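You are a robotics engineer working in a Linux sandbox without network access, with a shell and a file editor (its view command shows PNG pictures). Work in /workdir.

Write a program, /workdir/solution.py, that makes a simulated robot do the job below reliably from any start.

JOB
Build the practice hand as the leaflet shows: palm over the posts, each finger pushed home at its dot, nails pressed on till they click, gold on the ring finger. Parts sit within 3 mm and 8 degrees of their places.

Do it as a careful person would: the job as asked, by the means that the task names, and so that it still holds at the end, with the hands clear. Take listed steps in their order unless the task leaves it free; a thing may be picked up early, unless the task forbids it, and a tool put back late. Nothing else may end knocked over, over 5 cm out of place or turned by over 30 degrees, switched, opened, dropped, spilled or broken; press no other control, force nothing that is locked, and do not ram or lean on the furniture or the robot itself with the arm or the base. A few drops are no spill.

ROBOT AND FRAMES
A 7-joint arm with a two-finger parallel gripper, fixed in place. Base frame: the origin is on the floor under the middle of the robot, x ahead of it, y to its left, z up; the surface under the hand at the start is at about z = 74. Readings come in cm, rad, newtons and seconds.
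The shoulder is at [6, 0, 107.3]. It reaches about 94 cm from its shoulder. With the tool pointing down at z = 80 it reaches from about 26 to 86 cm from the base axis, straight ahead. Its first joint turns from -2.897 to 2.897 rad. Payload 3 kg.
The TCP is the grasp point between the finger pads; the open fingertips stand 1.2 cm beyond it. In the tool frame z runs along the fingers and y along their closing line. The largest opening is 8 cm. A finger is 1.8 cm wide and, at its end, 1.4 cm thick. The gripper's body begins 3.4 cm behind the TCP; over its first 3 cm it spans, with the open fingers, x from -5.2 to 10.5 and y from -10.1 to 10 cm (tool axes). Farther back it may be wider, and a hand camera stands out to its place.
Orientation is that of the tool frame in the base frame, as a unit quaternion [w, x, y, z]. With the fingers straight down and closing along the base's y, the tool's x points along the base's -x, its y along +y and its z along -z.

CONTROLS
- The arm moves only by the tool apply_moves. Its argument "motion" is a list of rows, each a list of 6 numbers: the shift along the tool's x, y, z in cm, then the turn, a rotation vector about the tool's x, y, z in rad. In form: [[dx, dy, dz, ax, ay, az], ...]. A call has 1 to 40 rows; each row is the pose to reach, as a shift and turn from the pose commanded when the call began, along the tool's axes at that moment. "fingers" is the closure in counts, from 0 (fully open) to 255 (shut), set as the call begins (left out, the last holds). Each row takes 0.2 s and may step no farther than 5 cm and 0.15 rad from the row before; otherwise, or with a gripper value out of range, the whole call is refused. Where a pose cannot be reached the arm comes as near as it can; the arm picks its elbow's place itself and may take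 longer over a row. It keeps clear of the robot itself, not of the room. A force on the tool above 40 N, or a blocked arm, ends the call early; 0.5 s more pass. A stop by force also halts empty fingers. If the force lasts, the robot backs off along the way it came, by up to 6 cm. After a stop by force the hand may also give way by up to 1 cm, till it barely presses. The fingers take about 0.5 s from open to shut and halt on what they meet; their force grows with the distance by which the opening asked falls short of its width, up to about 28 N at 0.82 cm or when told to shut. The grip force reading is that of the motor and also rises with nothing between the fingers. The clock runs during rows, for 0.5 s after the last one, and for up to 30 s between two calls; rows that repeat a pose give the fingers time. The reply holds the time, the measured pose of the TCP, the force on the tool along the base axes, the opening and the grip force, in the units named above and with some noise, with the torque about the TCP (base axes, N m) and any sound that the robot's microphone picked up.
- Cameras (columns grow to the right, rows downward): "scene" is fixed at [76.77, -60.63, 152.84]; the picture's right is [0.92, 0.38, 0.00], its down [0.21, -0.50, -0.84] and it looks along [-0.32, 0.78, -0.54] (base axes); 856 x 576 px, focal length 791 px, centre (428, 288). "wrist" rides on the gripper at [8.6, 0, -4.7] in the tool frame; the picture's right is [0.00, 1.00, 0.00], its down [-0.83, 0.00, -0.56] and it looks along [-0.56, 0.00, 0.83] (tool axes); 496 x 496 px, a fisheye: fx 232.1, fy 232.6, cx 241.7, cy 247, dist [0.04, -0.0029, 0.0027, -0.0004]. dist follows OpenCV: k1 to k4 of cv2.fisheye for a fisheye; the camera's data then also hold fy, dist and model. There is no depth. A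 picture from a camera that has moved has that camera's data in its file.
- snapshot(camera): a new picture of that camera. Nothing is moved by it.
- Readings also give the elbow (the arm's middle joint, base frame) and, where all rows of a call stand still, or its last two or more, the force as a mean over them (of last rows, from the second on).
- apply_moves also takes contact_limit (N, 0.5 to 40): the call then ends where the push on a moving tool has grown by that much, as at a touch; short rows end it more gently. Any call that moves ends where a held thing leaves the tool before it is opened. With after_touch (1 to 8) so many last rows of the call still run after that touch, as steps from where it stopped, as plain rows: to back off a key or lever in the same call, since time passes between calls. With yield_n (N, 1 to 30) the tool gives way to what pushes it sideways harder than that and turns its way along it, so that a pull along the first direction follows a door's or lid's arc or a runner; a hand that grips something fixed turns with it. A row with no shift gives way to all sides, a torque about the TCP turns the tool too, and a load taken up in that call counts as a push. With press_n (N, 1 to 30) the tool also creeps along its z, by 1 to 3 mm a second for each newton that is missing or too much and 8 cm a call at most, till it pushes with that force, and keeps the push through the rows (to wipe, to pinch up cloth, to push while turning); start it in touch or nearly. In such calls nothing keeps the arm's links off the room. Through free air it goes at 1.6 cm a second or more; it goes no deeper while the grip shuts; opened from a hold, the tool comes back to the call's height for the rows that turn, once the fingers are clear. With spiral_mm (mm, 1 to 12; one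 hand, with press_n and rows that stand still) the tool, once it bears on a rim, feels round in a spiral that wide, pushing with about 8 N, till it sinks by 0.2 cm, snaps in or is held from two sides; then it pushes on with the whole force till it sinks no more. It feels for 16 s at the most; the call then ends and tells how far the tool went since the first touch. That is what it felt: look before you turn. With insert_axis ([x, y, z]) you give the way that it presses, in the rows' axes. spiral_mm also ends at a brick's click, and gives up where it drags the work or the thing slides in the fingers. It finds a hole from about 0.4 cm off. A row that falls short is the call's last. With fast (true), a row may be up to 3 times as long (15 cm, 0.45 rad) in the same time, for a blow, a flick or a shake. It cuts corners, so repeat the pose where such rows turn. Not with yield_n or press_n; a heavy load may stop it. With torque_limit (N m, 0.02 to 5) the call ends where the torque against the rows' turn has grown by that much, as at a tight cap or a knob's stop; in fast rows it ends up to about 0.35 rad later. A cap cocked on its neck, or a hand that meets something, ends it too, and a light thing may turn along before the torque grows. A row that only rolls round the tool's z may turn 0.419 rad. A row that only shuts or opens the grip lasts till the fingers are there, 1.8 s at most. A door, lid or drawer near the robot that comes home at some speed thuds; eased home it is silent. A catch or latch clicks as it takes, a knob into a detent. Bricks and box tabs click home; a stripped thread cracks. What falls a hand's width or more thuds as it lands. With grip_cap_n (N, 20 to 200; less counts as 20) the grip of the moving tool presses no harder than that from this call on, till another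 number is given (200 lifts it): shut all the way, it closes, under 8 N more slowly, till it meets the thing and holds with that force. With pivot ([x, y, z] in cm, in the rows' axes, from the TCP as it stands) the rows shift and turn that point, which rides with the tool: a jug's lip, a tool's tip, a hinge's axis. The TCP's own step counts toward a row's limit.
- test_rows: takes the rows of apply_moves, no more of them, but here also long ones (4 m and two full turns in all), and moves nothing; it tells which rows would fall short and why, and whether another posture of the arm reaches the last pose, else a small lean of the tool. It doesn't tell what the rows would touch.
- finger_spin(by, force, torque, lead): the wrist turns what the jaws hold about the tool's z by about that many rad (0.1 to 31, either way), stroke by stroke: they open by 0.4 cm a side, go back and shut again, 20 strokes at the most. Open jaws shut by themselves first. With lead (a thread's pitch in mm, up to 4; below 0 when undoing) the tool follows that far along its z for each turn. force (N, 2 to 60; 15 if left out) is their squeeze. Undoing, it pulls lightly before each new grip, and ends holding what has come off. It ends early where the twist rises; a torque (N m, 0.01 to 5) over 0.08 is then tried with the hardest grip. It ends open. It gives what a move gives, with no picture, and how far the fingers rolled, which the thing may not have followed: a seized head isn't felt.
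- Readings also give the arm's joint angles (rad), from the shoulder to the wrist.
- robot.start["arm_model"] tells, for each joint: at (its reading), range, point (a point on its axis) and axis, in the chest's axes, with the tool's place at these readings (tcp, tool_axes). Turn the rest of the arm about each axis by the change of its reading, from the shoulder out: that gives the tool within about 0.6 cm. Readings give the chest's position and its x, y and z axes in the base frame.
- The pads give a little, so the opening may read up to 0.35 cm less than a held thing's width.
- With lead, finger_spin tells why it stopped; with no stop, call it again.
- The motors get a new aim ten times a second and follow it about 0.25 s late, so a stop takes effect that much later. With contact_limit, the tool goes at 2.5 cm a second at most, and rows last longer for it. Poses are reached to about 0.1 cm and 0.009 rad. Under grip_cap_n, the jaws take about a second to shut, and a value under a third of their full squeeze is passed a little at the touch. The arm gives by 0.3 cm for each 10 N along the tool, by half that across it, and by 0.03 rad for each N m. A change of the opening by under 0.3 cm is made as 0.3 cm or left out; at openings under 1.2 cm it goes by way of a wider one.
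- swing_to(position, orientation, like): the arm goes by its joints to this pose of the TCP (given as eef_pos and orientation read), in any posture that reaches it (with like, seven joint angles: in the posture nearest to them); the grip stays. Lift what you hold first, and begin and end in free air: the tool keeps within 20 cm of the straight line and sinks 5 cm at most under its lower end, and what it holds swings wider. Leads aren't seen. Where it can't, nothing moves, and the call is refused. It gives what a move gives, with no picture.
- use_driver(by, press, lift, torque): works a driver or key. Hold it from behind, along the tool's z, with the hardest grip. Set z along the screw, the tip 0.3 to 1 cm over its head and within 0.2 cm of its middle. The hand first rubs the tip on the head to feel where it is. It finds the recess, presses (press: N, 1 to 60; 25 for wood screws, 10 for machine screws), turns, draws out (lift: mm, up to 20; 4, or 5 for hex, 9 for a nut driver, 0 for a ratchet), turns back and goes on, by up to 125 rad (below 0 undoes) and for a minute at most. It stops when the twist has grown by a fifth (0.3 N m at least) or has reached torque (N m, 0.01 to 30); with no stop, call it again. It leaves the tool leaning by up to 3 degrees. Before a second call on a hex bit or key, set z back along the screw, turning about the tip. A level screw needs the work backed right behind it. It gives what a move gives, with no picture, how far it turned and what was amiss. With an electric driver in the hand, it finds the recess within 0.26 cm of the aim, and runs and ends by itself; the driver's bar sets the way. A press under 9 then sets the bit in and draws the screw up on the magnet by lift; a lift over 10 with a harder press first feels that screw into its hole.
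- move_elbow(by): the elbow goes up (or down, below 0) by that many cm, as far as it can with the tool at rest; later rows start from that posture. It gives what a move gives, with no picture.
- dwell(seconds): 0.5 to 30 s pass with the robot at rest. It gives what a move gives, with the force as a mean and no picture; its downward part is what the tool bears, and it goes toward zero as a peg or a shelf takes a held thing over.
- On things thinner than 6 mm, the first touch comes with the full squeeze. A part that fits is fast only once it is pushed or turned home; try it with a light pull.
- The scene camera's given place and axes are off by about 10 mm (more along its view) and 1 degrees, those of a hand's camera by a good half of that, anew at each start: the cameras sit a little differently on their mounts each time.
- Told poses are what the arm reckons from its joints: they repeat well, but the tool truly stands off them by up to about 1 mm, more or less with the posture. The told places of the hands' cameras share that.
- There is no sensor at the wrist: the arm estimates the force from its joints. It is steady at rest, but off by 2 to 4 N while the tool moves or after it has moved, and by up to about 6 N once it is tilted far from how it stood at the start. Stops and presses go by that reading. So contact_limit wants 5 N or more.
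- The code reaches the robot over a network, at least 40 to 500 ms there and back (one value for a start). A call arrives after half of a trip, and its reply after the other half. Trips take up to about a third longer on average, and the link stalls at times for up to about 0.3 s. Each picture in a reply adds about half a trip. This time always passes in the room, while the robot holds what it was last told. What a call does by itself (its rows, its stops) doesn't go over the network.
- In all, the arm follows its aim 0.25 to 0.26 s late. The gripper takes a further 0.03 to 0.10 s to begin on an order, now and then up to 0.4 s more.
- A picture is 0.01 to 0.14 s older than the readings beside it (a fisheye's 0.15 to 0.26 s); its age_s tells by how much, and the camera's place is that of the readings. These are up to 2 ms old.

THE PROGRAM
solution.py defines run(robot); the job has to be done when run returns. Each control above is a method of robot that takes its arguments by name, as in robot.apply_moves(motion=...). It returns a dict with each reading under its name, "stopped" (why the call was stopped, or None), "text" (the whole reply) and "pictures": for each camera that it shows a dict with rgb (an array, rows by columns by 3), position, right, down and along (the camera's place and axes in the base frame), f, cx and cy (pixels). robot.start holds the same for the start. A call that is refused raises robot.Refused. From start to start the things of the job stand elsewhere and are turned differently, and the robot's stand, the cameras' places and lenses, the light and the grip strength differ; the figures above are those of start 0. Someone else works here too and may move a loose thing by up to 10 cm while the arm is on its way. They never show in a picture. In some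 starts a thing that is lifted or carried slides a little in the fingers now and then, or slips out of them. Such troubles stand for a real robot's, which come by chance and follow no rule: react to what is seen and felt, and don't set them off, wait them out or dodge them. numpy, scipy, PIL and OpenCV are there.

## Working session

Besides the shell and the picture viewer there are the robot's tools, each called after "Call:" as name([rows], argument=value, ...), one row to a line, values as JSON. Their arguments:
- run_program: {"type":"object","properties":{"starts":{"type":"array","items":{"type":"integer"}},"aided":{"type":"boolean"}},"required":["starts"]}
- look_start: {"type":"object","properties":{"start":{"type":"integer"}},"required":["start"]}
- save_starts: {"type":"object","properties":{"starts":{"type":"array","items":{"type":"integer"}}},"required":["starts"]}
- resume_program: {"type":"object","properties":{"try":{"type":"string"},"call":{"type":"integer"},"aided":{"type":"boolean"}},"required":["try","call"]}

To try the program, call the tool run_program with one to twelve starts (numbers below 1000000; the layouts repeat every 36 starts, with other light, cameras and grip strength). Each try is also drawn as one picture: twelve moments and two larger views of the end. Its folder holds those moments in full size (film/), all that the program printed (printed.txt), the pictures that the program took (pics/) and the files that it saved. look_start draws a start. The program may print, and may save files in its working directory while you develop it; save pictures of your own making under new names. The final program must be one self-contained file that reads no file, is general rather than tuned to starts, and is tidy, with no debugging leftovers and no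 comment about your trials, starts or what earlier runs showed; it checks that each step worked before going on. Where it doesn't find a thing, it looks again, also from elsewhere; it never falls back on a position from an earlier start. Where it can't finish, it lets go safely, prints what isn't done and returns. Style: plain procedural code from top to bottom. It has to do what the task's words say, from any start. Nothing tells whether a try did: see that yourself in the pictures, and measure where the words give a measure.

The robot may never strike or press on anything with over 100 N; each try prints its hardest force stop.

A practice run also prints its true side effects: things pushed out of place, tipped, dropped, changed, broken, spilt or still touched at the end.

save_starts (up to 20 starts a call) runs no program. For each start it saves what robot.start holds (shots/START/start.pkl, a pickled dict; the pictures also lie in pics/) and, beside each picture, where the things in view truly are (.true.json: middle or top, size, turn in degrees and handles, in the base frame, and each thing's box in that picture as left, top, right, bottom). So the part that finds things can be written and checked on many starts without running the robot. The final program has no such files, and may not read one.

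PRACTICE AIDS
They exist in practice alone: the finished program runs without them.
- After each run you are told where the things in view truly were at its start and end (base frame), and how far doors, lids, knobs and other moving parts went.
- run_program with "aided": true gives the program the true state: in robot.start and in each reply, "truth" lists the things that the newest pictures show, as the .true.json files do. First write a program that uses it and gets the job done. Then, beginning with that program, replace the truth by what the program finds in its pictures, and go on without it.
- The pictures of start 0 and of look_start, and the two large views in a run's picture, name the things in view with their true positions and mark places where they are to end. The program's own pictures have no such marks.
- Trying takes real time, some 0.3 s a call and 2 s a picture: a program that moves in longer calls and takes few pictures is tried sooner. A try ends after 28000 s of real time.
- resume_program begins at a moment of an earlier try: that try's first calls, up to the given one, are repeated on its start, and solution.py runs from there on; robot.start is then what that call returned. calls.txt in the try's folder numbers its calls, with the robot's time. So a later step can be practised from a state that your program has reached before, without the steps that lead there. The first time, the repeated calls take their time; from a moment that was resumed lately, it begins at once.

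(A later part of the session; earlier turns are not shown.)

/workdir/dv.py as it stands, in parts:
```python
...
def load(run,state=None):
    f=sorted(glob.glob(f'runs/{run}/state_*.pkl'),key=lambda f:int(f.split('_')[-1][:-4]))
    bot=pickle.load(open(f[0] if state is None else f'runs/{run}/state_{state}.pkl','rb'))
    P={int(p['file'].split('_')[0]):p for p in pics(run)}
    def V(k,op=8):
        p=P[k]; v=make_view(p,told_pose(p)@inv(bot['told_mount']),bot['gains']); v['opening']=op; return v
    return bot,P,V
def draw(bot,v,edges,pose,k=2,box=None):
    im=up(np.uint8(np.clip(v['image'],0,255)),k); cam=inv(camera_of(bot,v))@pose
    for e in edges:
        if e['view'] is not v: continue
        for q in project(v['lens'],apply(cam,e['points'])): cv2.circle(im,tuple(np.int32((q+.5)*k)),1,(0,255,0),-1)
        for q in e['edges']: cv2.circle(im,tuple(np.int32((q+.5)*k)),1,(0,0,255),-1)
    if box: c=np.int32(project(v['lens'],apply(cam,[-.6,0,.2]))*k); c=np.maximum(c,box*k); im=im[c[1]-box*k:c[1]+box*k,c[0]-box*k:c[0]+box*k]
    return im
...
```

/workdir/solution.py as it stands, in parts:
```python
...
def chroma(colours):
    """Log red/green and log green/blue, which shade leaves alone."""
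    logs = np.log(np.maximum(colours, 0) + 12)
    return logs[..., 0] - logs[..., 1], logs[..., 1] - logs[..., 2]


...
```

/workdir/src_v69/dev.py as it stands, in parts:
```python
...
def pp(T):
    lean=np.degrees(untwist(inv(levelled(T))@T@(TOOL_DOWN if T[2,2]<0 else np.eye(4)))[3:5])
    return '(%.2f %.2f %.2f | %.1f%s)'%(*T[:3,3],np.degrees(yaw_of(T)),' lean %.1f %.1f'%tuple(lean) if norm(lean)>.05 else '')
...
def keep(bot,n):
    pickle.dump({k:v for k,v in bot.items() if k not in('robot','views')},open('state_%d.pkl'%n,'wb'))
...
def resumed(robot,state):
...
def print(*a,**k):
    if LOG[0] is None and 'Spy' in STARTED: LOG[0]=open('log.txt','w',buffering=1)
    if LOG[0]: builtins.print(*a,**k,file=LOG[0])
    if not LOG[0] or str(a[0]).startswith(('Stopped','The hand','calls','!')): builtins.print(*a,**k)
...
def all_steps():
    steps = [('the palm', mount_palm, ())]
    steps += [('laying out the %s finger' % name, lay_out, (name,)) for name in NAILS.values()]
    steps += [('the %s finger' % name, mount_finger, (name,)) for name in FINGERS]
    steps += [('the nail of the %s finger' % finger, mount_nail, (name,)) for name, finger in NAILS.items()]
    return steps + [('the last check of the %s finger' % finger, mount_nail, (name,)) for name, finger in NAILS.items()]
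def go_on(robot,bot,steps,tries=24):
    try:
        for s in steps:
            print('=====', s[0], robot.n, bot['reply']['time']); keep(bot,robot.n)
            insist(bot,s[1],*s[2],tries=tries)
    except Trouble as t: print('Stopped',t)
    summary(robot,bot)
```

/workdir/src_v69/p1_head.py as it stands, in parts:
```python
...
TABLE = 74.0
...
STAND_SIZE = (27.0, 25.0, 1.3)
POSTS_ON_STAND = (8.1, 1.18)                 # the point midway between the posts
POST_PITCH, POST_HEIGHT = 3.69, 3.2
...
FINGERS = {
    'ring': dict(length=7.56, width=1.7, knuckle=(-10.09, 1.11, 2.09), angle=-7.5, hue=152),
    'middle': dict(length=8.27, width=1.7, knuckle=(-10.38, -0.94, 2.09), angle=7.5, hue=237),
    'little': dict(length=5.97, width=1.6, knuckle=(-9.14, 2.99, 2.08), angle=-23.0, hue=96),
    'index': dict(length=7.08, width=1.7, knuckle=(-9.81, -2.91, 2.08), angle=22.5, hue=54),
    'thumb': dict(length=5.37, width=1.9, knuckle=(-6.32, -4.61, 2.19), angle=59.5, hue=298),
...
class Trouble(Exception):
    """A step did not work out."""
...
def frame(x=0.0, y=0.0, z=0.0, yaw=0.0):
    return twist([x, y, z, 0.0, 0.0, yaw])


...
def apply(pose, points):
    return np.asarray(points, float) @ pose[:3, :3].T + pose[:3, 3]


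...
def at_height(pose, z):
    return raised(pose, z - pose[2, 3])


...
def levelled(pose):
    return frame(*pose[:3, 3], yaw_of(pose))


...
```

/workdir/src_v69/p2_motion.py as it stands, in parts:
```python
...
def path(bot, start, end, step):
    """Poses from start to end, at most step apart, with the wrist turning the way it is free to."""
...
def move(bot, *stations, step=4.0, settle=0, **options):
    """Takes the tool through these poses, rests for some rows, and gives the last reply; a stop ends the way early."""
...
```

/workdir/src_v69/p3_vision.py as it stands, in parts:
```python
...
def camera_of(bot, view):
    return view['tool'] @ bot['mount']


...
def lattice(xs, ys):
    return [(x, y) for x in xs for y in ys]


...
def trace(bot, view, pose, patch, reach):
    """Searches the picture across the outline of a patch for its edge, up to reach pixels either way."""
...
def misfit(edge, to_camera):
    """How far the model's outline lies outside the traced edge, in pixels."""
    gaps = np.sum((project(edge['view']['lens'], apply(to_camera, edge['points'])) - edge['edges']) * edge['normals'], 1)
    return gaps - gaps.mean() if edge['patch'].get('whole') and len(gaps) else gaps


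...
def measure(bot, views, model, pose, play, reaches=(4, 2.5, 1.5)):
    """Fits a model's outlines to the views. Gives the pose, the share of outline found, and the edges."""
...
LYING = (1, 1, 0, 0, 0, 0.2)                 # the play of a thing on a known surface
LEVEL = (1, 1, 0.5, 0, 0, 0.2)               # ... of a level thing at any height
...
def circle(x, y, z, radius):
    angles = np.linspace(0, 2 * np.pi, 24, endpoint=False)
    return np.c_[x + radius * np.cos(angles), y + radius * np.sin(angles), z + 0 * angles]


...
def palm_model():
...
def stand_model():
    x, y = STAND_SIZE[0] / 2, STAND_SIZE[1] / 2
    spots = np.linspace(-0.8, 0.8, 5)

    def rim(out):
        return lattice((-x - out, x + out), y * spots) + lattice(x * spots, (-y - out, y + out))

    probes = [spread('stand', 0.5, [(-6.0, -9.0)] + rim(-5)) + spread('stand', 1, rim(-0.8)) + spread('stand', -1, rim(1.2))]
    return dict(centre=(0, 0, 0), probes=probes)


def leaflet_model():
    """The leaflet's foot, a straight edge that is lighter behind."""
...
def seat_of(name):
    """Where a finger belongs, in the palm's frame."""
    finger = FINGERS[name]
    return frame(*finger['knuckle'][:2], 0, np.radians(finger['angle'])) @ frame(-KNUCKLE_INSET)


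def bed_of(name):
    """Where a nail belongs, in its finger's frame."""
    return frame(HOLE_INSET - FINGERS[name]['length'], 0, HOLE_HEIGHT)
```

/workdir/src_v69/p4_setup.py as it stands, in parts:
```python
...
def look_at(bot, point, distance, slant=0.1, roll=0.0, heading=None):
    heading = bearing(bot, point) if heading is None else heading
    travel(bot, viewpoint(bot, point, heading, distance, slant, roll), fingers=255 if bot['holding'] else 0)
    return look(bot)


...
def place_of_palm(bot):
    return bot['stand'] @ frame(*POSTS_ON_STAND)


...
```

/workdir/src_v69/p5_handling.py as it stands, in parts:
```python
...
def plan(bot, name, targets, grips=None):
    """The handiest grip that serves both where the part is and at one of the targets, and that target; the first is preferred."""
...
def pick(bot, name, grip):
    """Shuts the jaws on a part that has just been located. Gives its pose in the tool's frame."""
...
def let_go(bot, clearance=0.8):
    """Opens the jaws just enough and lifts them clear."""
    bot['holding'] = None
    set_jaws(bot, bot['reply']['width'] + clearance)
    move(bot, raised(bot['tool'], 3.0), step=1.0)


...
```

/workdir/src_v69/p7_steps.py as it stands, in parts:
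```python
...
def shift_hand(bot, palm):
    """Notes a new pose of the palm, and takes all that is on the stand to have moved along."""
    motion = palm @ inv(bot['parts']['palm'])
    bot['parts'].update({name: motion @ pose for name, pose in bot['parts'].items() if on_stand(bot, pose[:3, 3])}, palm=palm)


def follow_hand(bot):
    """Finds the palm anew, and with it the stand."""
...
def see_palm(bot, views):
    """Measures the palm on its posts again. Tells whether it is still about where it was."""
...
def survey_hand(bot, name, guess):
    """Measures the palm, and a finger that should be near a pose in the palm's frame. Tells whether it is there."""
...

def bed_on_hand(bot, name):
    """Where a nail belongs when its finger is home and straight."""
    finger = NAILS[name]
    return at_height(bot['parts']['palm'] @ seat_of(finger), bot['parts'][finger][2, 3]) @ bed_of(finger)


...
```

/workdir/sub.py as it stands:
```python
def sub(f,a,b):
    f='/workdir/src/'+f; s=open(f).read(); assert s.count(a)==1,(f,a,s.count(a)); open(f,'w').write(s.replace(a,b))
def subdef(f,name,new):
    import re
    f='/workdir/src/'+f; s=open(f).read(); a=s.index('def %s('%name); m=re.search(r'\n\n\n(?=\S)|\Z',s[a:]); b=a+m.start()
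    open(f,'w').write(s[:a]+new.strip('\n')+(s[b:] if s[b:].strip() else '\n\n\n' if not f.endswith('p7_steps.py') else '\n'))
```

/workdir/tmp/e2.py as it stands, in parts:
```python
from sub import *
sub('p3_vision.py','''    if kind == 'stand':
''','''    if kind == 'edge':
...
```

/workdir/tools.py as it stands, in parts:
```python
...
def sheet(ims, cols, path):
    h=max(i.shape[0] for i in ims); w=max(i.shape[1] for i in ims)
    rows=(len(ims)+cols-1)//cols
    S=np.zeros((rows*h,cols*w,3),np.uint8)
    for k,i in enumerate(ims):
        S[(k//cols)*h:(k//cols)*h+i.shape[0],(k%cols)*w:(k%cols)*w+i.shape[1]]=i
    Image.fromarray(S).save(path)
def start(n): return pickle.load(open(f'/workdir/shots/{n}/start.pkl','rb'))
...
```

```bash
cd /workdir && cat > tmp/t13.py <<'EOF'
import sys,re; sys.path.insert(0,'.')
from dv import *
def sm():
    x,y=STAND_SIZE[0]/2,STAND_SIZE[1]/2
    box=np.array([(a,b,z) for a,b in lattice((-x,x),(-y,y)) for z in (-0.2,0.2-STAND_SIZE[2])])
    return dict(centre=(0,0,0),patches=[dict(kind='hole',points=box,whole=False,keep=lambda p,eye:np.abs(p[:,:2]).min(1)<10)])
tops=dict(centre=(0,0,3),patches=[dict(kind='brass',whole=True,points=np.concatenate([circle(x,0,2.7,.36),circle(x,0,POST_HEIGHT-.45,.36),circle(x,0,POST_HEIGHT-.1,.25)])) for x in (-POST_PITCH/2,POST_PITCH/2)])
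ims=[]
for run in sys.argv[1:]:
    bot,P,V=load(run); print(run,'known palm',pp(inv(place_of_palm(bot))@bot['parts']['palm']))
    for k in sorted(P)[1:]:
        v=V(k)
        pose,share,ed=measure(bot,[v],sm(),bot['stand'],LEVEL,(6,4,2.5,1.5))
        pm,sh2,_=measure(bot,[v],palm_model(),bot['parts']['palm'],LYING)
        tp,sh3,e3=measure(bot,[v],tops,place_of_palm(bot),LYING)
        pl=pose@frame(*POSTS_ON_STAND)
        print(k,round(share,2),ed and ed[0]['sought'],pp(inv(place_of_palm(bot))@pl),'palm',round(sh2,2),pp(inv(place_of_palm(bot))@pm),'rel',pp(inv(pl)@pm),'tops',round(sh3,2),pp(inv(place_of_palm(bot))@tp))
        if k in sorted(P)[2:3]+sorted(P)[-2:-1]: ims.append(draw(bot,v,ed,pose,1))
sheet(ims,2,'tmp/b3.png')
EOF
python3 tmp/t13.py 070_start133 071_start139; grep -h TRUE runs/070*/log.txt runs/071*/log.txt
```

```text
070_start133 known palm (0.13 0.02 -0.05 | -1.7)
649 1.0 464 (0.01 0.09 -0.01 | 0.0) palm 0.98 (0.14 0.05 -0.05 | -1.7) rel (0.13 -0.04 -0.04 | -1.7) tops 1.0 (0.04 0.05 0.00 | -1.9)
651 0.94 469 (-0.01 0.05 -0.03 | -0.0) palm 1.0 (0.11 0.01 -0.05 | -1.8) rel (0.12 -0.04 -0.02 | -1.8) tops 1.0 (-0.02 0.02 0.00 | -1.2)
653 0.94 564 (0.02 0.05 0.02 | 0.0) palm 0.97 (0.13 0.01 -0.05 | -1.8) rel (0.10 -0.04 -0.06 | -1.8) tops 1.0 (0.00 0.01 0.00 | -1.7)
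655 0.93 467 (-0.01 0.10 0.00 | -0.0) palm 1.0 (0.10 0.06 -0.05 | -1.6) rel (0.11 -0.04 -0.05 | -1.6) tops 1.0 (-0.01 -0.01 0.00 | -1.1)
657 0.93 468 (0.02 0.04 -0.02 | 0.0) palm 1.0 (0.11 0.02 -0.05 | -1.9) rel (0.09 -0.02 -0.03 | -1.9) tops 1.0 (-0.02 0.06 0.00 | -1.2)
659 0.72 471 (-0.04 -0.35 0.08 | 0.2) palm 0.94 (0.12 0.04 -0.05 | -1.7) rel (0.16 0.39 -0.13 | -1.8) tops 1.0 (0.04 -0.05 0.00 | -1.0)
662 1.0 468 (0.02 0.07 -0.03 | -0.0) palm 0.97 (0.13 0.08 -0.05 | -1.7) rel (0.11 0.02 -0.02 | -1.7) tops 1.0 (0.02 0.14 0.00 | -1.3)
666 0.76 473 (0.42 0.03 -0.01 | -0.3) palm 0.97 (0.12 0.03 -0.05 | -1.8) rel (-0.31 -0.00 -0.04 | -1.5) tops 0.97 (0.09 0.01 0.00 | -2.5)
669 1.0 447 (0.02 0.10 0.05 | -0.2) palm 0.95 (0.11 0.07 -0.05 | -1.7) rel (0.09 -0.03 -0.10 | -1.6) tops 0.88 (0.05 0.01 0.00 | -1.4)
671 0.78 430 (0.02 0.02 0.03 | -0.1) palm 0.94 (0.11 0.03 -0.05 | -1.7) rel (0.09 0.01 -0.08 | -1.6) tops 0.93 (0.04 0.06 0.00 | -1.4)
673 0.0 [] (0.00 -0.00 0.00 | 0.0) palm 0.95 (0.14 0.03 -0.05 | -1.8) rel (0.14 0.03 -0.05 | -1.8) tops 0.73 (0.03 0.04 0.00 | -1.5)
675 1.0 466 (0.01 0.07 -0.02 | -0.0) palm 0.99 (0.11 0.04 -0.05 | -1.7) rel (0.10 -0.03 -0.03 | -1.6) tops 1.0 (0.02 0.04 0.00 | -1.0)
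071_start139 known palm (0.10 0.02 -0.02 | 1.1)
281 1.0 497 (-0.03 0.02 0.03 | 0.2) palm 0.97 (0.08 0.05 -0.02 | 1.3) rel (0.11 0.04 -0.05 | 1.1) tops 1.0 (0.02 0.03 0.00 | 1.6)
283 0.94 500 (-0.04 0.03 -0.01 | 0.3) palm 1.0 (0.07 0.07 -0.02 | 1.3) rel (0.12 0.03 -0.01 | 1.1) tops 0.96 (-0.05 0.03 0.00 | 0.5)
285 0.94 618 (-0.03 -0.00 0.02 | 0.3) palm 0.98 (0.07 0.03 -0.02 | 1.3) rel (0.10 0.03 -0.04 | 1.0) tops 1.0 (-0.04 0.01 0.00 | 0.7)
287 0.79 505 (-0.06 0.02 0.02 | 0.3) palm 1.0 (0.05 0.02 -0.02 | 1.3) rel (0.11 -0.01 -0.04 | 0.9) tops 1.0 (-0.04 -0.03 0.00 | 1.1)
289 0.92 505 (-0.03 -0.02 0.03 | 0.2) palm 1.0 (0.08 0.04 -0.02 | 1.2) rel (0.11 0.05 -0.05 | 1.1) tops 0.88 (-0.02 0.10 0.00 | 1.9)
291 0.71 504 (-0.07 -0.34 0.09 | 0.4) palm 0.94 (0.11 0.01 -0.02 | 1.2) rel (0.18 0.34 -0.10 | 0.8) tops 1.0 (0.06 -0.02 0.00 | 1.7)
295 1.0 502 (-0.03 -0.01 0.06 | 0.2) palm 0.98 (0.10 0.04 -0.02 | 1.3) rel (0.13 0.05 -0.08 | 1.1) tops 1.0 (0.05 0.08 0.00 | 1.1)
298 0.71 507 (0.34 -0.05 0.09 | 0.0) palm 0.96 (0.12 0.03 -0.02 | 1.2) rel (-0.22 0.08 -0.10 | 1.2) tops 0.97 (0.12 0.04 0.00 | 1.3)
301 0.9 506 (-0.05 0.02 0.05 | 0.2) palm 0.98 (0.08 0.02 -0.02 | 1.2) rel (0.12 0.00 -0.07 | 1.0) tops 0.85 (0.03 -0.03 0.00 | 1.2)
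303 0.79 518 (-0.01 0.00 0.07 | 0.1) palm 0.96 (0.12 0.06 -0.02 | 1.2) rel (0.13 0.06 -0.09 | 1.1) tops 0.88 (0.08 0.08 0.00 | 0.8)
306 1.0 581 (-0.03 0.03 0.09 | 0.2) palm 0.97 (0.12 0.07 -0.02 | 1.2) rel (0.15 0.04 -0.11 | 1.0) tops 0.67 (0.09 0.08 0.00 | 0.9)
308 1.0 497 (-0.07 -0.03 0.05 | 0.3) palm 0.97 (0.07 0.01 -0.02 | 1.3) rel (0.13 0.04 -0.07 | 1.1) tops 1.0 (0.00 -0.00 0.00 | 1.9)
TRUE palm (0.07 0.07 0.00 | -1.0)
TRUE ring (0.14 0.42 0.00 | -1.5) nail (0.14 0.57 0.10 | -4.5)
TRUE middle (0.15 0.44 0.00 | -1.5) nail (0.10 0.51 0.10 | -3.5)
TRUE little (-0.03 0.56 0.00 | -1.0) nail (-0.02 0.61 0.10 | -4.0)
TRUE index (0.18 0.44 0.00 | -1.5) nail (0.15 0.50 0.10 | -3.5)
TRUE thumb (0.18 0.25 0.00 | -2.5) nail (0.25 0.30 0.10 | -4.5)
TRUE palm (0.03 0.06 0.00 | 1.0)
TRUE ring (0.06 -0.29 0.00 | 0.5) nail (15.79 -37.40 -0.50 | 14.5)
TRUE middle (0.01 -0.17 0.00 | -1.5) nail (7.09 -36.29 -0.50 | -0.5)
TRUE little (0.03 -0.22 0.00 | 1.0) nail (23.75 -35.91 -0.50 | 30.0)
TRUE index (0.03 -0.30 0.00 | 1.5) nail (-3.23 -32.74 -0.50 | -15.5)
TRUE thumb (-0.02 -0.28 0.00 | 1.5) nail (-20.68 -19.00 -0.50 | -52.5)
```

View /workdir/tmp/b3.png

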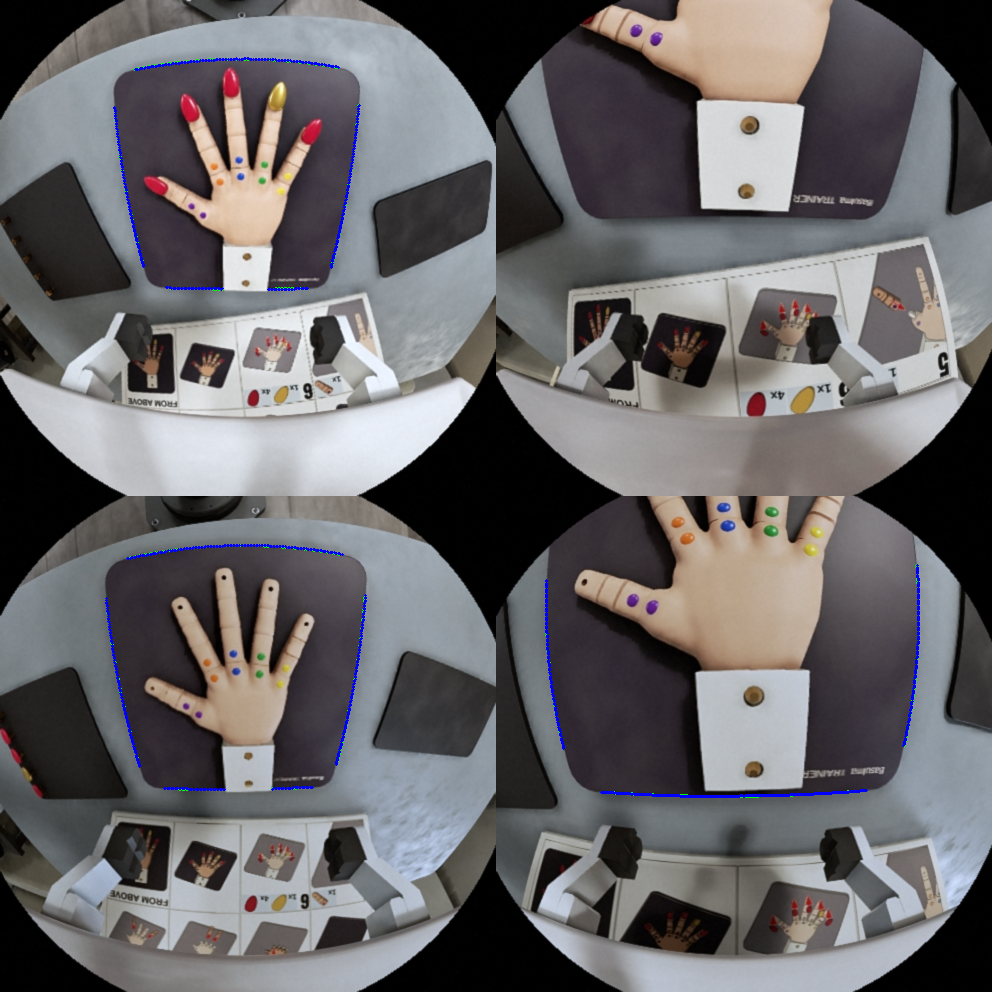

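```bash
cd /workdir && sed -n '/nail of the index/,/nail of the middle/p' runs/062_start133/log.txt | grep -v -e refit -e elbow | cut -c1-110 | head -50
cat > tmp/e5.py <<'EOF'
from sub import *
sub('p3_vision.py','''    return dict(centre=(0, 0, 0), probes=probes)


def leaflet_model''','''    slab = np.array([(*corner, z) for corner, z in lattice(lattice((-x, x), (-y, y)), (-0.2, 0.2 - STAND_SIZE[2]))])
    edges = dict(kind='hole', points=slab, keep=lambda points, eye: np.abs(points[:, :2]).min(1) < y - 2.5)
    return dict(centre=(0, 0, 0), probes=probes, patches=[edges])


def leaflet_model''')
sub('p7_steps.py','''def bed_on_hand(bot, name):''','''def square_palm(bot):
    """Centres the palm on its posts, whose play is enough to swing the fingertips out of their places."""
    views = [look_at(bot, apply(bot['stand'], (1, 0, 0)), 21, 0.1, roll) for roll in (-0.15, 0.15)]
    if not see_palm(bot, views):
        follow_hand(bot)
        return False
    stand, share, _ = measure(bot, views, stand_model(), bot['parts']['palm'] @ inv(frame(*POSTS_ON_STAND)), LEVEL, (12, 8, 5, 3, 1.5))
    if share < 0.6:
        raise Trouble('the edges of the stand do not show')
    bot['stand'], bot['views']['palm'] = at_height(stand, TABLE + STAND_SIZE[2]), views
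    skew = at_height(inv(place_of_palm(bot)) @ bot['parts']['palm'], 0)
    tips = np.array([(seat_of(name) @ bed_of(name))[:3, 3] for name in FINGERS])
    print('   skew', round(share, 2), pp(skew), norm(apply(skew, tips) - tips, axis=1).round(2))  #D
    if norm(apply(skew, tips) - tips, axis=1).max() < 0.1 + 0.01 * bot['attempts']['square']:
        return True
    bot['attempts']['square'] += 1
    held = pick(bot, 'palm', plan(bot, 'palm', [place_of_palm(bot)])[0])
    place = bot['parts']['palm'] @ inv(skew)
    for _ in range(4):
        move(bot, place @ inv(at_height(levelled(bot['tool'] @ held), place[2, 3])) @ bot['aim'], step=0.05, settle=2)
        print('      squared', pp(inv(place) @ bot['tool'] @ held), bot['reply']['force'])  #D
    shift_hand(bot, place)
    let_go(bot)
    return False


def bed_on_hand(bot, name):''')
EOF
PYTHONPATH=. python3 tmp/e5.py
cat > src/exp34.py <<'EOF'
def run(robot):
    import glob
    for f in STATES:
        if norm(np.array(pickle.load(open(f,'rb'))['reply']['eef_pos'])-robot.start['eef_pos'])<1: break
    robot,bot=resumed(robot,f); keep(bot,0)
    go_on(robot,bot,[('square',square_palm,())],8)
    if '133' in f: go_on(robot,bot,all_steps()[16:]+[('square',square_palm,())],8)
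    else:
        for n in FINGERS: survey_hand(bot,n,seat_of(n))
STATES=['/workdir/runs/062_start133/state_592.pkl','/workdir/runs/062_start139/state_235.pkl']
EOF
./build.sh src/exp34.py
```

```text
===== the nail of the index finger 292 532.8
   hand 0.86 0.92 (60.38 51.22 75.27 | 37.8) 
   finger index 0.96 0.97 (-0.01 0.02 0.06 | 1.1)
   inspect red nail 2 [0.86 0.85] (81.57 20.04 75.70 | 48.0)
   loose fit 0.98 (81.45 20.11 76.07 | 52.4 lean -2.1 -0.6)
   pin shows -0.0
   inspected red nail 2  (81.45 20.11 76.07 | 52.2) 
   plan red nail 2 cost 0.3 own 0.3 turn 0 slide 0.0 (-0.21 0.00 1.06 | -0.0 lean 0.0 -3.0) [True]
   confirm red nail 2 0.93 (-0.02 -0.01 0.00 | 1.0)
   gripped red nail 2 1.22 (-0.01 0.01 -0.01 | -0.1 lean 0.2 -0.3)
   hole 1.0 (-0.01 -0.00 0.00 | -0.0)
   in hand red nail 2 0.6 (0.00 0.03 0.02 | -0.0)
      sink [-0.    0.    0.23]
      sink [ 0.01 -0.01  0.13]
      sink [-0.    0.01  0.03]
      sink [ 0.01 -0.02 -0.07]
      feel [ 0.03 -0.02  0.43] [ 0.  -0.5 -0.1] [0. 0.]
      feel [ 0.01 -0.02  0.33] [ 0.1 -0.3 -0.1] [0. 0.]
      feel [ 0.02 -0.01  0.24] [ 0.1 -0.9 -0.1] [0. 0.]
      feel [ 0.02 -0.01  0.18] [ 0.  -0.6  0.9] [0. 0.]
      feel [0.02 0.01 0.15] [-0.2 -0.4  1. ] [0. 0.]
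      feel [-0.05 -0.02  0.11] [-1.   0.3  4.6] [0. 0.]
   pin 0 0 (-0.03 0.04 0.11 | 0.0 lean -0.1 -0.4)
   hand 0.91 0.97 (60.38 51.18 75.28 | 36.6) 
   nail on red nail 2 0.85 0.95 (-0.07 -0.29 0.23 | 0.2)
   pin shows -0.0
   confirm red nail 2 0.96 (-0.02 -0.01 0.00 | 0.5)
   gripped red nail 2 1.22 (-0.00 0.00 0.06 | -0.2 lean 0.1 -0.1)
   hand 0.89 0.95 (60.37 51.19 75.28 | 36.6) 
   nail on red nail 2 0.88 0.98 (0.05 -0.01 0.22 | -2.8)
   pin shows -0.0
      feel [-0.01  0.02  2.  ] [-0.1  0.2  0.2] [0. 0.]
      feel [-0.    0.02  1.91] [-0.4  0.1  0.1] [0. 0.]
      feel [0.01 0.02 1.8 ] [-0.3  0.   0.4] [0. 0.]
      feel [-0.    0.03  1.7 ] [ 0.2 -0.9  0. ] [0. 0.]
      feel [0.01 0.04 1.65] [ 0.2 -0.9  2.1] [0. 0.]
      feel [0.02 0.03 1.64] [-0.3 -1.5  3.8] [0. 0.]
      feel [0.03 0.03 1.54] [-0.3 -1.8  5.3] [0. 0.]
      feel [0.03 0.   1.51] [ 0.4 -0.8  5.7] [-0.02 -0.04]
      feel [-0.    0.    1.49] [ 1.1 -1.4  7.8] [-0.04 -0.05]
      feel [0.05 0.02 1.47] [-0.1 -1.   8.4] [-0.03 -0.07]
      feel [0.03 0.03 1.46] [ 0.5 -1.7 10.1] [-0.07 -0.1 ]
      feel [0.04 0.02 1.41] [ 0.8 -0.9 11.9] [-0.08 -0.14]
      #354 {} [50.67, 37.0, 78.16] F [-0.7, -0.1, 16.9] w 0.0 None snap
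      feel [0.04 0.01 1.46] [-0.9 -1.1 15.9] [-0.1  -0.16]
   hand 0.88 0.96 (60.37 51.19 75.29 | 36.7) 
   nail on red nail 2 0.87 0.98 (0.04 -0.02 0.11 | -2.8)
   pin shows -0.0
===== the nail of the middle finger 360 636.2
```

Call:
resume_program(try="062_start133", call=592, aided=true)

```text
start 133: the program ran to its end; ended at 1218 s after 134 calls; force stops 0; side effects: none; picture: runs/072_start133/film.png
truly, at the start (base frame, cm): practice stand middle [54.7, 45.2, 76.2], turned -52.0 degrees; practice palm middle [75.8, 29.0, 75.9], turned -38.0 degrees; practice ring finger middle [30.5, 74.4, 75.4], turned -25.0 degrees; practice thumb middle [34.5, 72.2, 75.4], turned -32.0 degrees; practice middle finger middle [38.2, 70.2, 75.4], turned -28.0 degrees; practice little finger middle [41.8, 68.3, 75.4], turned -23.0 degrees; practice index finger middle [45.8, 65.2, 75.4], turned -4.0 degrees; practice nail middle [78.9, 16.8, 76.0], turned -38.0 degrees; practice nail middle [81.1, 19.6, 76.0], turned -38.0 degrees; practice nail middle [83.4, 22.5, 76.0], turned -38.0 degrees; practice nail middle [85.6, 25.3, 76.0], turned -38.0 degrees; practice nail middle [87.8, 28.2, 76.0], turned -38.0 degrees; finger board middle [38.2, 70.2, 74.3], turned -28.0 degrees
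truly, at the end (base frame, cm): practice stand middle [54.7, 45.2, 76.2], turned -52.0 degrees; practice palm middle [57.4, 47.3, 76.6], turned -52.0 degrees; practice ring finger middle [47.8, 43.5, 76.1], turned -58.0 degrees; practice thumb middle [58.7, 40.3, 76.1], turned 10.0 degrees; practice middle finger middle [49.4, 40.5, 76.1], turned -43.0 degrees; practice little finger middle [47.7, 47.0, 76.1], turned -74.0 degrees; practice index finger middle [52.4, 39.1, 76.1], turned -27.0 degrees; practice nail middle [59.1, 37.9, 76.6], turned 8.0 degrees; practice nail middle [50.9, 36.2, 76.6], turned -30.0 degrees; practice nail middle [46.8, 37.7, 76.6], turned -45.0 degrees; practice nail middle [44.9, 41.7, 76.6], turned -61.0 degrees; practice nail middle [45.1, 46.3, 76.6], turned -77.0 degrees; practice hand leaflet middle [76.8, 64.7, 87.3], turned -39.0 degrees; palm board middle [77.9, 27.5, 75.0], turned -38.0 degrees; finger board middle [38.2, 70.2, 74.3], turned -28.0 degrees
calls 21 pics 6 sim 1038.0 real 37
calls 134 pics 40 sim 1217.8 real 199
```

Call:
resume_program(try="062_start139", call=235, aided=true)

```text
start 139: the program ran to its end; ended at 594 s after 41 calls; force stops 0; side effects: none; picture: runs/073_start139/film.png
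truly, at the start (base frame, cm): practice stand middle [35.5, 48.0, 76.2], turned -49.0 degrees; practice palm middle [57.6, 33.9, 75.9], turned -42.0 degrees; practice ring finger middle [13.0, 79.2, 75.4], turned -52.0 degrees; practice thumb middle [15.7, 75.4, 75.4], turned -59.0 degrees; practice middle finger middle [18.1, 72.0, 75.4], turned -55.0 degrees; practice little finger middle [20.4, 68.7, 75.4], turned -50.0 degrees; practice index finger middle [23.1, 64.9, 75.4], turned -57.0 degrees; practice nail middle [59.8, 21.5, 76.0], turned -42.0 degrees; practice nail middle [62.2, 24.2, 76.0], turned -42.0 degrees; practice nail middle [64.6, 26.9, 76.0], turned -42.0 degrees; practice nail middle [67.0, 29.5, 76.0], turned -42.0 degrees; practice nail middle [69.4, 32.2, 76.0], turned -42.0 degrees; finger board middle [18.0, 72.0, 74.3], turned -55.0 degrees
truly, at the end (base frame, cm): practice stand middle [35.5, 48.0, 76.2], turned -49.0 degrees; practice palm middle [38.1, 50.1, 76.6], turned -49.0 degrees; practice ring finger middle [28.8, 45.8, 76.1], turned -55.0 degrees; practice thumb middle [39.9, 43.2, 76.1], turned 14.0 degrees; practice middle finger middle [30.4, 43.0, 76.1], turned -41.0 degrees; practice little finger middle [28.5, 49.2, 76.1], turned -70.0 degrees; practice index finger middle [33.6, 41.6, 76.1], turned -24.0 degrees; practice nail middle [59.8, 21.5, 76.0], turned -42.0 degrees; practice nail middle [62.2, 24.2, 76.0], turned -42.0 degrees; practice nail middle [64.6, 26.9, 76.0], turned -42.0 degrees; practice nail middle [67.0, 29.5, 76.0], turned -42.0 degrees; practice nail middle [69.4, 32.2, 76.0], turned -42.0 degrees; practice hand leaflet middle [58.1, 67.9, 87.3], turned -50.0 degrees; palm board middle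 [59.6, 32.1, 75.0], turned -42.0 degrees; finger board middle [18.0, 72.0, 74.3], turned -55.0 degrees
calls 21 pics 6 sim 552.8 real 38
```

```bash
cd /workdir && grep -hv -e elbow -e "pin shows" runs/072*/log.txt runs/073*/log.txt | cut -c1-120
```

```text
===== square 0 1006.0
   hand 0.98 0.95 (60.43 51.25 75.29 | 36.6) err (-0.02 0.05 -0.01 | -0.4)
   skew 1.0 (0.10 -0.03 0.00 | -1.7) [0.51 0.51 0.47 0.45 0.29]
   plan palm cost 0.0 own 0.0 turn 0 slide 0.0 (-1.20 0.00 2.30 | -0.0) [True]
   confirm palm 0.96 (0.00 0.01 0.00 | -0.1)
   gripped palm 5.18 (0.03 -0.02 0.02 | -0.3 lean -0.3 0.1)
      squared (0.11 0.02 -0.01 | -0.2 lean 0.4 -0.0) [-0.6, 0.5, 2.1]
      squared (-0.03 0.02 0.01 | -0.2 lean 0.4 -0.0) [0.5, 0.1, 0.4]
      squared (-0.03 0.03 0.00 | -0.2 lean 0.3 -0.1) [0.0, 0.3, 0.4]
      squared (0.02 -0.04 -0.01 | 0.3 lean 0.3 -0.1) [-1.4, 1.0, 0.6]
   hand 0.96 0.96 (60.37 51.18 75.30 | 38.3) err (-0.10 0.09 -0.00 | 0.3)
   skew 1.0 (0.04 -0.07 0.00 | 0.0) [0.08 0.08 0.08 0.08 0.08]
TRUE palm (0.07 0.01 0.00 | 0.0)
TRUE ring (-0.05 0.30 0.00 | -4.5) nail (-0.00 0.50 0.10 | -7.5)
TRUE middle (0.01 0.30 0.00 | -4.5) nail (0.02 0.55 0.10 | -6.5)
TRUE little (-0.11 0.27 0.00 | -4.0) nail (-0.07 0.38 0.10 | -7.0)
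TRUE index (0.06 0.25 0.00 | -4.5) nail (0.06 0.42 0.10 | -6.5)
TRUE thumb (0.05 0.06 0.00 | -3.5) nail (0.04 0.22 0.10 | -5.5)
calls 21 pics 6 sim 1038.0 real 37
===== the last check of the thumb finger 21 1038.0
   hand 0.57 0.99 (60.40 51.15 75.31 | 38.2) err (-0.10 0.05 0.01 | 0.2)
   nail on red nail 1 0.9 0.99 (-0.01 0.22 0.03 | -5.8)
   confirm red nail 1 0.96 (-0.05 0.00 0.00 | 0.3)
   gripped red nail 1 1.22 (-0.02 0.04 -0.28 | -0.1 lean -0.2 -0.0)
   hand 0.58 0.99 (60.43 51.21 75.29 | 38.7) err (-0.01 -0.00 -0.01 | -0.3)
   nail on red nail 1 0.89 1.0 (-0.05 0.17 0.02 | -5.2)
   confirm red nail 1 0.99 (0.02 0.03 0.00 | -0.0)
   gripped red nail 1 1.25 (0.01 0.01 -0.20 | -0.3 lean -0.0 0.2)
   hand 0.58 0.99 (60.42 51.23 75.30 | 38.7) err (-0.01 0.02 0.00 | -0.3)
   nail on red nail 1 0.89 0.99 (0.02 0.05 0.02 | -3.7)
===== the last check of the index finger 49 1081.6
   hand 0.91 0.97 (60.41 51.29 75.27 | 38.8) err (0.02 0.07 -0.03 | -0.2)
   nail on red nail 2 0.89 1.0 (-0.04 0.50 0.06 | -7.9)
   confirm red nail 2 1.0 (-0.02 0.01 0.00 | 1.1)
   gripped red nail 2 1.28 (-0.03 -0.04 -0.13 | 0.1 lean -0.2 -0.1)
   hand 0.9 0.98 (60.42 51.25 75.27 | 38.5) err (0.00 0.03 -0.03 | -0.5)
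   nail on red nail 2 0.87 0.98 (0.02 -0.04 0.07 | -2.5)
===== the last check of the middle finger 65 1107.9
   hand 0.81 0.99 (60.40 51.26 75.29 | 38.7) err (-0.01 0.05 -0.01 | -0.3)
   nail on red nail 3 0.86 0.98 (-0.03 0.54 0.09 | -6.2)
   confirm red nail 3 0.96 (-0.09 -0.00 0.00 | -0.0)
   gripped red nail 3 1.25 (0.06 0.02 -0.17 | -0.3 lean 0.0 0.3)
   hand 0.8 0.98 (60.42 51.26 75.26 | 38.7) err (0.01 0.05 -0.04 | -0.3)
   nail on red nail 3 0.85 0.97 (-0.04 0.03 0.07 | -2.3)
===== the last check of the ring finger 81 1133.7
   hand 0.82 1.0 (60.42 51.28 75.27 | 38.7) err (0.03 0.06 -0.03 | -0.3)
   nail on gold nail 0.77 0.97 (-0.07 0.43 0.08 | -7.4)
   confirm gold nail 0.96 (-0.08 0.03 0.00 | 1.1)
   gripped gold nail 1.25 (0.01 0.03 -0.16 | 0.0 lean -0.0 0.1)
   hand 0.83 0.99 (60.42 51.28 75.25 | 38.7) err (0.03 0.05 -0.05 | -0.3)
   nail on gold nail 0.78 0.97 (-0.05 0.02 0.07 | -3.5)
===== the last check of the little finger 97 1159.3
   hand 0.65 0.88 (60.46 51.27 75.19 | 38.6) err (0.05 0.02 -0.11 | -0.4)
   nail on red nail 4 0.85 0.99 (-0.16 0.33 0.12 | -6.7)
   confirm red nail 4 1.0 (-0.02 -0.03 0.00 | -0.2)
   gripped red nail 4 1.28 (0.02 0.04 -0.13 | 0.1 lean -0.0 0.2)
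   hand 0.66 0.87 (60.43 51.27 75.24 | 38.9) err (0.02 0.05 -0.06 | -0.1)
   nail on red nail 4 0.83 0.99 (-0.00 0.08 0.12 | -4.3)
===== square 113 1185.0
   hand 0.97 0.93 (60.40 51.29 75.26 | 38.9) err (0.02 0.08 -0.04 | -0.1)
   skew 1.0 (0.12 -0.01 0.00 | 0.7) [0.23 0.26 0.18 0.27 0.25]
   plan palm cost 0.0 own 0.0 turn 0 slide 0.0 (-1.20 0.00 2.30 | -0.0) [True]
   confirm palm 0.96 (-0.01 -0.03 0.00 | -0.1)
   gripped palm 5.18 (-0.03 -0.01 -0.01 | -0.3 lean -0.1 0.1)
      squared (0.02 -0.01 -0.01 | 0.1 lean 0.1 -0.0) [-0.3, -0.9, 1.9]
      squared (0.01 0.01 -0.01 | 0.1 lean 0.3 0.0) [2.2, 0.8, 0.3]
      squared (0.01 0.01 -0.00 | -0.3 lean 0.3 0.0) [3.1, -0.3, 0.0]
      squared (0.02 0.03 -0.01 | 0.2 lean 0.2 -0.1) [0.5, 0.2, 0.0]
   hand 0.97 0.95 (60.30 51.23 75.27 | 38.1) err (-0.04 0.11 -0.03 | 0.1)
   skew 1.0 (0.01 0.01 0.00 | -0.2) [0.07 0.07 0.06 0.06 0.05]
TRUE palm (0.07 0.01 0.00 | 0.0)
TRUE ring (0.02 0.03 0.00 | 1.5) nail (0.09 -0.07 0.10 | -1.5)
TRUE middle (0.08 -0.05 0.00 | 1.5) nail (0.09 -0.16 0.10 | -0.5)
TRUE little (0.06 0.12 0.00 | 1.0) nail (0.05 0.09 0.10 | -2.0)
TRUE index (0.12 -0.06 0.00 | 2.5) nail (0.10 -0.19 0.10 | -0.5)
TRUE thumb (0.14 -0.05 0.00 | 2.5) nail (0.09 -0.13 0.10 | 0.5)
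calls 134 pics 40 sim 1217.8 real 199
===== square 0 514.1
   hand 0.98 0.97 (40.91 54.33 75.27 | 42.3) err (-0.04 -0.02 -0.03 | 0.3)
   skew 0.96 (0.14 0.03 0.00 | 1.0) [0.31 0.35 0.24 0.36 0.33]
   plan palm cost 0.0 own 0.0 turn 0 slide 0.0 (-1.20 0.00 2.30 | -0.0) [True]
   confirm palm 0.88 (0.02 -0.01 0.00 | -0.0)
   gripped palm 5.18 (0.03 0.02 0.01 | -0.1 lean -0.3 0.0)
      squared (0.03 0.01 -0.02 | 0.3 lean 0.2 -0.1) [0.2, 1.4, 1.9]
      squared (0.03 -0.02 -0.03 | -0.3 lean 0.2 -0.1) [1.2, 1.2, 1.0]
      squared (0.02 -0.03 -0.02 | 0.1 lean 0.2 -0.2) [4.6, 2.4, 1.0]
      squared (-0.00 -0.01 -0.01 | 0.1 lean 0.2 -0.3) [1.2, -0.7, 2.2]
   hand 0.98 0.97 (40.85 54.17 75.27 | 41.3) err (-0.00 0.07 -0.03 | 0.3)
   skew 0.97 (0.02 -0.04 0.00 | 0.1) [0.07 0.07 0.06 0.07 0.06]
TRUE palm (-0.01 -0.10 0.00 | -0.0)
TRUE ring (0.03 -0.15 0.00 | 1.5) nail (15.93 -37.37 -0.50 | 14.5)
TRUE middle (0.02 -0.03 0.00 | 0.5) nail (7.23 -36.30 -0.50 | -0.5)
TRUE little (0.07 -0.13 0.00 | 2.0) nail (23.88 -35.84 -0.50 | 30.0)
TRUE index (-0.01 -0.21 0.00 | 2.5) nail (-3.09 -32.79 -0.50 | -15.5)
TRUE thumb (-0.00 -0.18 0.00 | 3.5) nail (-22.82 -16.27 -0.50 | -52.5)
calls 21 pics 6 sim 552.8 real 38
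   hand 0.81 0.87 (40.84 54.17 75.29 | 41.3) err (-0.01 0.07 -0.01 | 0.3)
   finger ring 0.92 0.91 (0.01 0.03 0.06 | 1.1)
   hand 0.85 0.88 (40.87 54.18 75.25 | 41.3) err (0.01 0.06 -0.05 | 0.3)
   finger middle 0.96 0.97 (-0.01 0.03 0.10 | -0.0)
   hand 0.83 0.9 (40.85 54.18 75.28 | 41.3) err (-0.00 0.08 -0.02 | 0.3)
   finger little 0.88 0.91 (-0.01 0.04 0.03 | 1.2)
   hand 0.91 0.86 (40.85 54.18 75.25 | 41.3) err (0.00 0.07 -0.05 | 0.3)
   finger index 0.98 0.88 (-0.03 0.04 0.09 | 2.2)
   hand 0.76 0.96 (40.87 54.14 75.27 | 41.1) err (-0.01 0.03 -0.03 | 0.1)
   finger thumb 0.98 1.0 (-0.04 0.04 0.10 | 3.7)
```

```bash
cd /workdir && cat > tmp/t14.py <<'EOF'
import sys,re; sys.path.insert(0,'.')
from dv import *
bot,P,V=load('070_start133'); ims=[]
for k in (659,666):
    v=V(k); pose,share,ed=measure(bot,[v],stand_model(),bot['stand'],LEVEL,(6,4,2.5,1.5)); print(share,pp(inv(bot['stand'])@pose))
    e=trace(bot,v,bot['stand'],stand_model()['patches'][0],6)
    print(np.round(misfit(e,inv(camera_of(bot,v))@bot['stand'])[::12],1))
    ims.append(draw(bot,v,[e],bot['stand'],1))
sheet(ims,2,'tmp/b4.png')
EOF
python3 tmp/t14.py; cat runs/062*/log.txt runs/051*/log.txt | grep "nail on" | sed 's/.*(//' | awk '{a=$2<0?-$2:$2; b=int(a*100/3)*3; if(b>30)b=30; h[b]++} END{for(k=0;k<=30;k+=3) print k, h[k]}' | tr '\n' ';'
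```

```text
0.7197452229299363 (-0.04 -0.38 0.08 | 0.2)
[-0.2 -0.  -0.4 -0.3 -0.5 -0.6 -0.9 -0.8 -0.7 -0.6 -0.5 -0.6 -0.5 -0.5 -0.6 -0.5 -0.4 -0.5 -0.7 -0.3 -0.1  0.1  0.   0.1  0.2  0.   0.1  0.1  1.   1.7  1.8 -3.7 -4.  -4.1 -4.1 -4.1 -4.1 -4.1 -4.1]
0.7632135306553911 (0.42 0.07 -0.01 | -0.3)
[ 0.5  0.4  0.5  0.5  0.7  0.7  0.6  0.4  0.4  0.3 -0.  -0.2 -0.1 -0.5 -0.2 -0.1 -0.6 -0.4 -0.1 -0.9 -1.  -0.8 -0.4 -0.4 -0.3 -0.  -0.3 -0.3 -4.3 -3.9 -4.3 -4.7 -5.  -4.6 -4.7 -3.9 -3.4 -3.4 -3.3]
0 97;3 119;6 72;9 48;12 15;15 12;18 ;21 ;24 ;27 1;30 1;
```

View /workdir/tmp/b4.png

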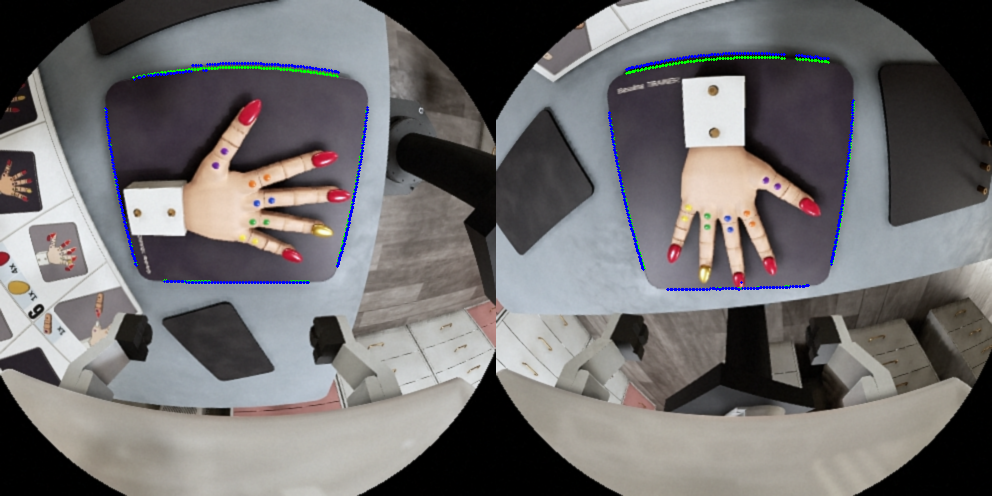

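```bash
cd /workdir && cat > tmp/t15.py <<'EOF'
import sys,re; sys.path.insert(0,'.')
from dv import *
import solution as S
old=S.contrast
def con(c,kind):
    if kind=='a':
        r,y=chroma(c); return r-y
    if kind=='b':
        r,y=chroma(gaussian_filter1d(c,3,axis=0)); return 3*(r-y)
    if kind=='c':
        return -np.log(c.mean(-1)+12)
    return old(c,kind)
S.contrast=con
for run in sys.argv[1:]:
    bot,P,V=load(run); print(run)
    for k in sorted(P)[1:]:
        v=V(k); out=''
        for kind in 'a','b':
            m=stand_model(); m['patches'][0]['kind']=kind
            pose,share,ed=measure(bot,[v],m,bot['stand'],LEVEL,(12,8,5,3,1.5))
            out+='  %s %.2f %s'%(kind,share,pp(inv(place_of_palm(bot))@pose@frame(*POSTS_ON_STAND)))
        print(k,out)
EOF
python3 tmp/t15.py 070_start133 071_start139
```

```text
070_start133
649   a 0.96 (0.02 0.09 -0.16 | 0.0)  b 0.97 (0.02 0.09 -0.16 | 0.0)
651   a 0.93 (0.01 0.06 -0.19 | 0.1)  b 0.93 (0.01 0.06 -0.19 | 0.1)
653   a 0.93 (0.02 0.05 -0.11 | 0.1)  b 0.93 (0.02 0.06 -0.11 | 0.1)
655   a 0.93 (-0.00 0.10 -0.14 | 0.1)  b 0.93 (-0.00 0.10 -0.14 | 0.1)
657   a 0.93 (0.04 0.02 -0.17 | 0.0)  b 0.93 (0.04 0.02 -0.17 | 0.0)
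659   a 0.95 (-0.05 0.11 -0.10 | 0.3)  b 0.98 (-0.05 0.12 -0.10 | 0.3)
662   a 0.99 (0.02 0.04 -0.20 | -0.0)  b 0.98 (0.02 0.04 -0.20 | -0.0)
666   a 0.91 (0.06 0.06 -0.08 | 0.0)  b 0.93 (0.05 0.07 -0.07 | 0.0)
669   a 0.89 (-0.01 0.11 -0.03 | -0.1)  b 0.88 (-0.01 0.11 -0.03 | -0.1)
671   a 0.84 (-0.01 0.01 -0.05 | -0.1)  b 0.85 (-0.00 0.01 -0.05 | -0.1)
673   a 0.00 (0.00 -0.00 0.00 | 0.0)  b 0.00 (0.00 -0.00 0.00 | 0.0)
675   a 0.95 (0.00 0.08 -0.18 | 0.0)  b 0.96 (0.00 0.08 -0.18 | 0.0)
071_start139
281   a 0.91 (-0.04 0.03 -0.15 | 0.3)  b 0.93 (-0.04 0.03 -0.14 | 0.3)
283   a 0.92 (-0.03 0.06 -0.18 | 0.3)  b 0.93 (-0.02 0.06 -0.18 | 0.3)
285   a 0.91 (-0.02 0.02 -0.10 | 0.3)  b 0.93 (-0.03 0.02 -0.10 | 0.4)
287   a 0.92 (-0.04 0.03 -0.12 | 0.4)  b 0.93 (-0.04 0.03 -0.13 | 0.5)
289   a 0.91 (-0.01 -0.02 -0.13 | 0.2)  b 0.93 (-0.02 -0.02 -0.14 | 0.2)
291   a 0.89 (-0.06 -0.02 -0.08 | 0.5)  b 0.90 (-0.06 -0.03 -0.08 | 0.5)
295   a 1.00 (-0.03 -0.03 -0.10 | 0.2)  b 1.00 (-0.03 -0.03 -0.10 | 0.2)
298   a 0.91 (0.05 -0.04 -0.06 | 0.1)  b 0.92 (0.06 -0.03 -0.06 | 0.2)
301   a 0.85 (-0.06 0.02 -0.03 | 0.2)  b 0.85 (-0.06 0.02 -0.03 | 0.2)
303   a 0.90 (-0.01 0.01 -0.02 | 0.2)  b 0.91 (-0.01 0.01 -0.02 | 0.2)
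306   a 0.98 (-0.05 0.04 0.01 | 0.2)  b 1.00 (-0.05 0.04 0.01 | 0.2)
308   a 0.93 (-0.07 -0.01 -0.14 | 0.3)  b 0.96 (-0.07 -0.01 -0.13 | 0.3)
```

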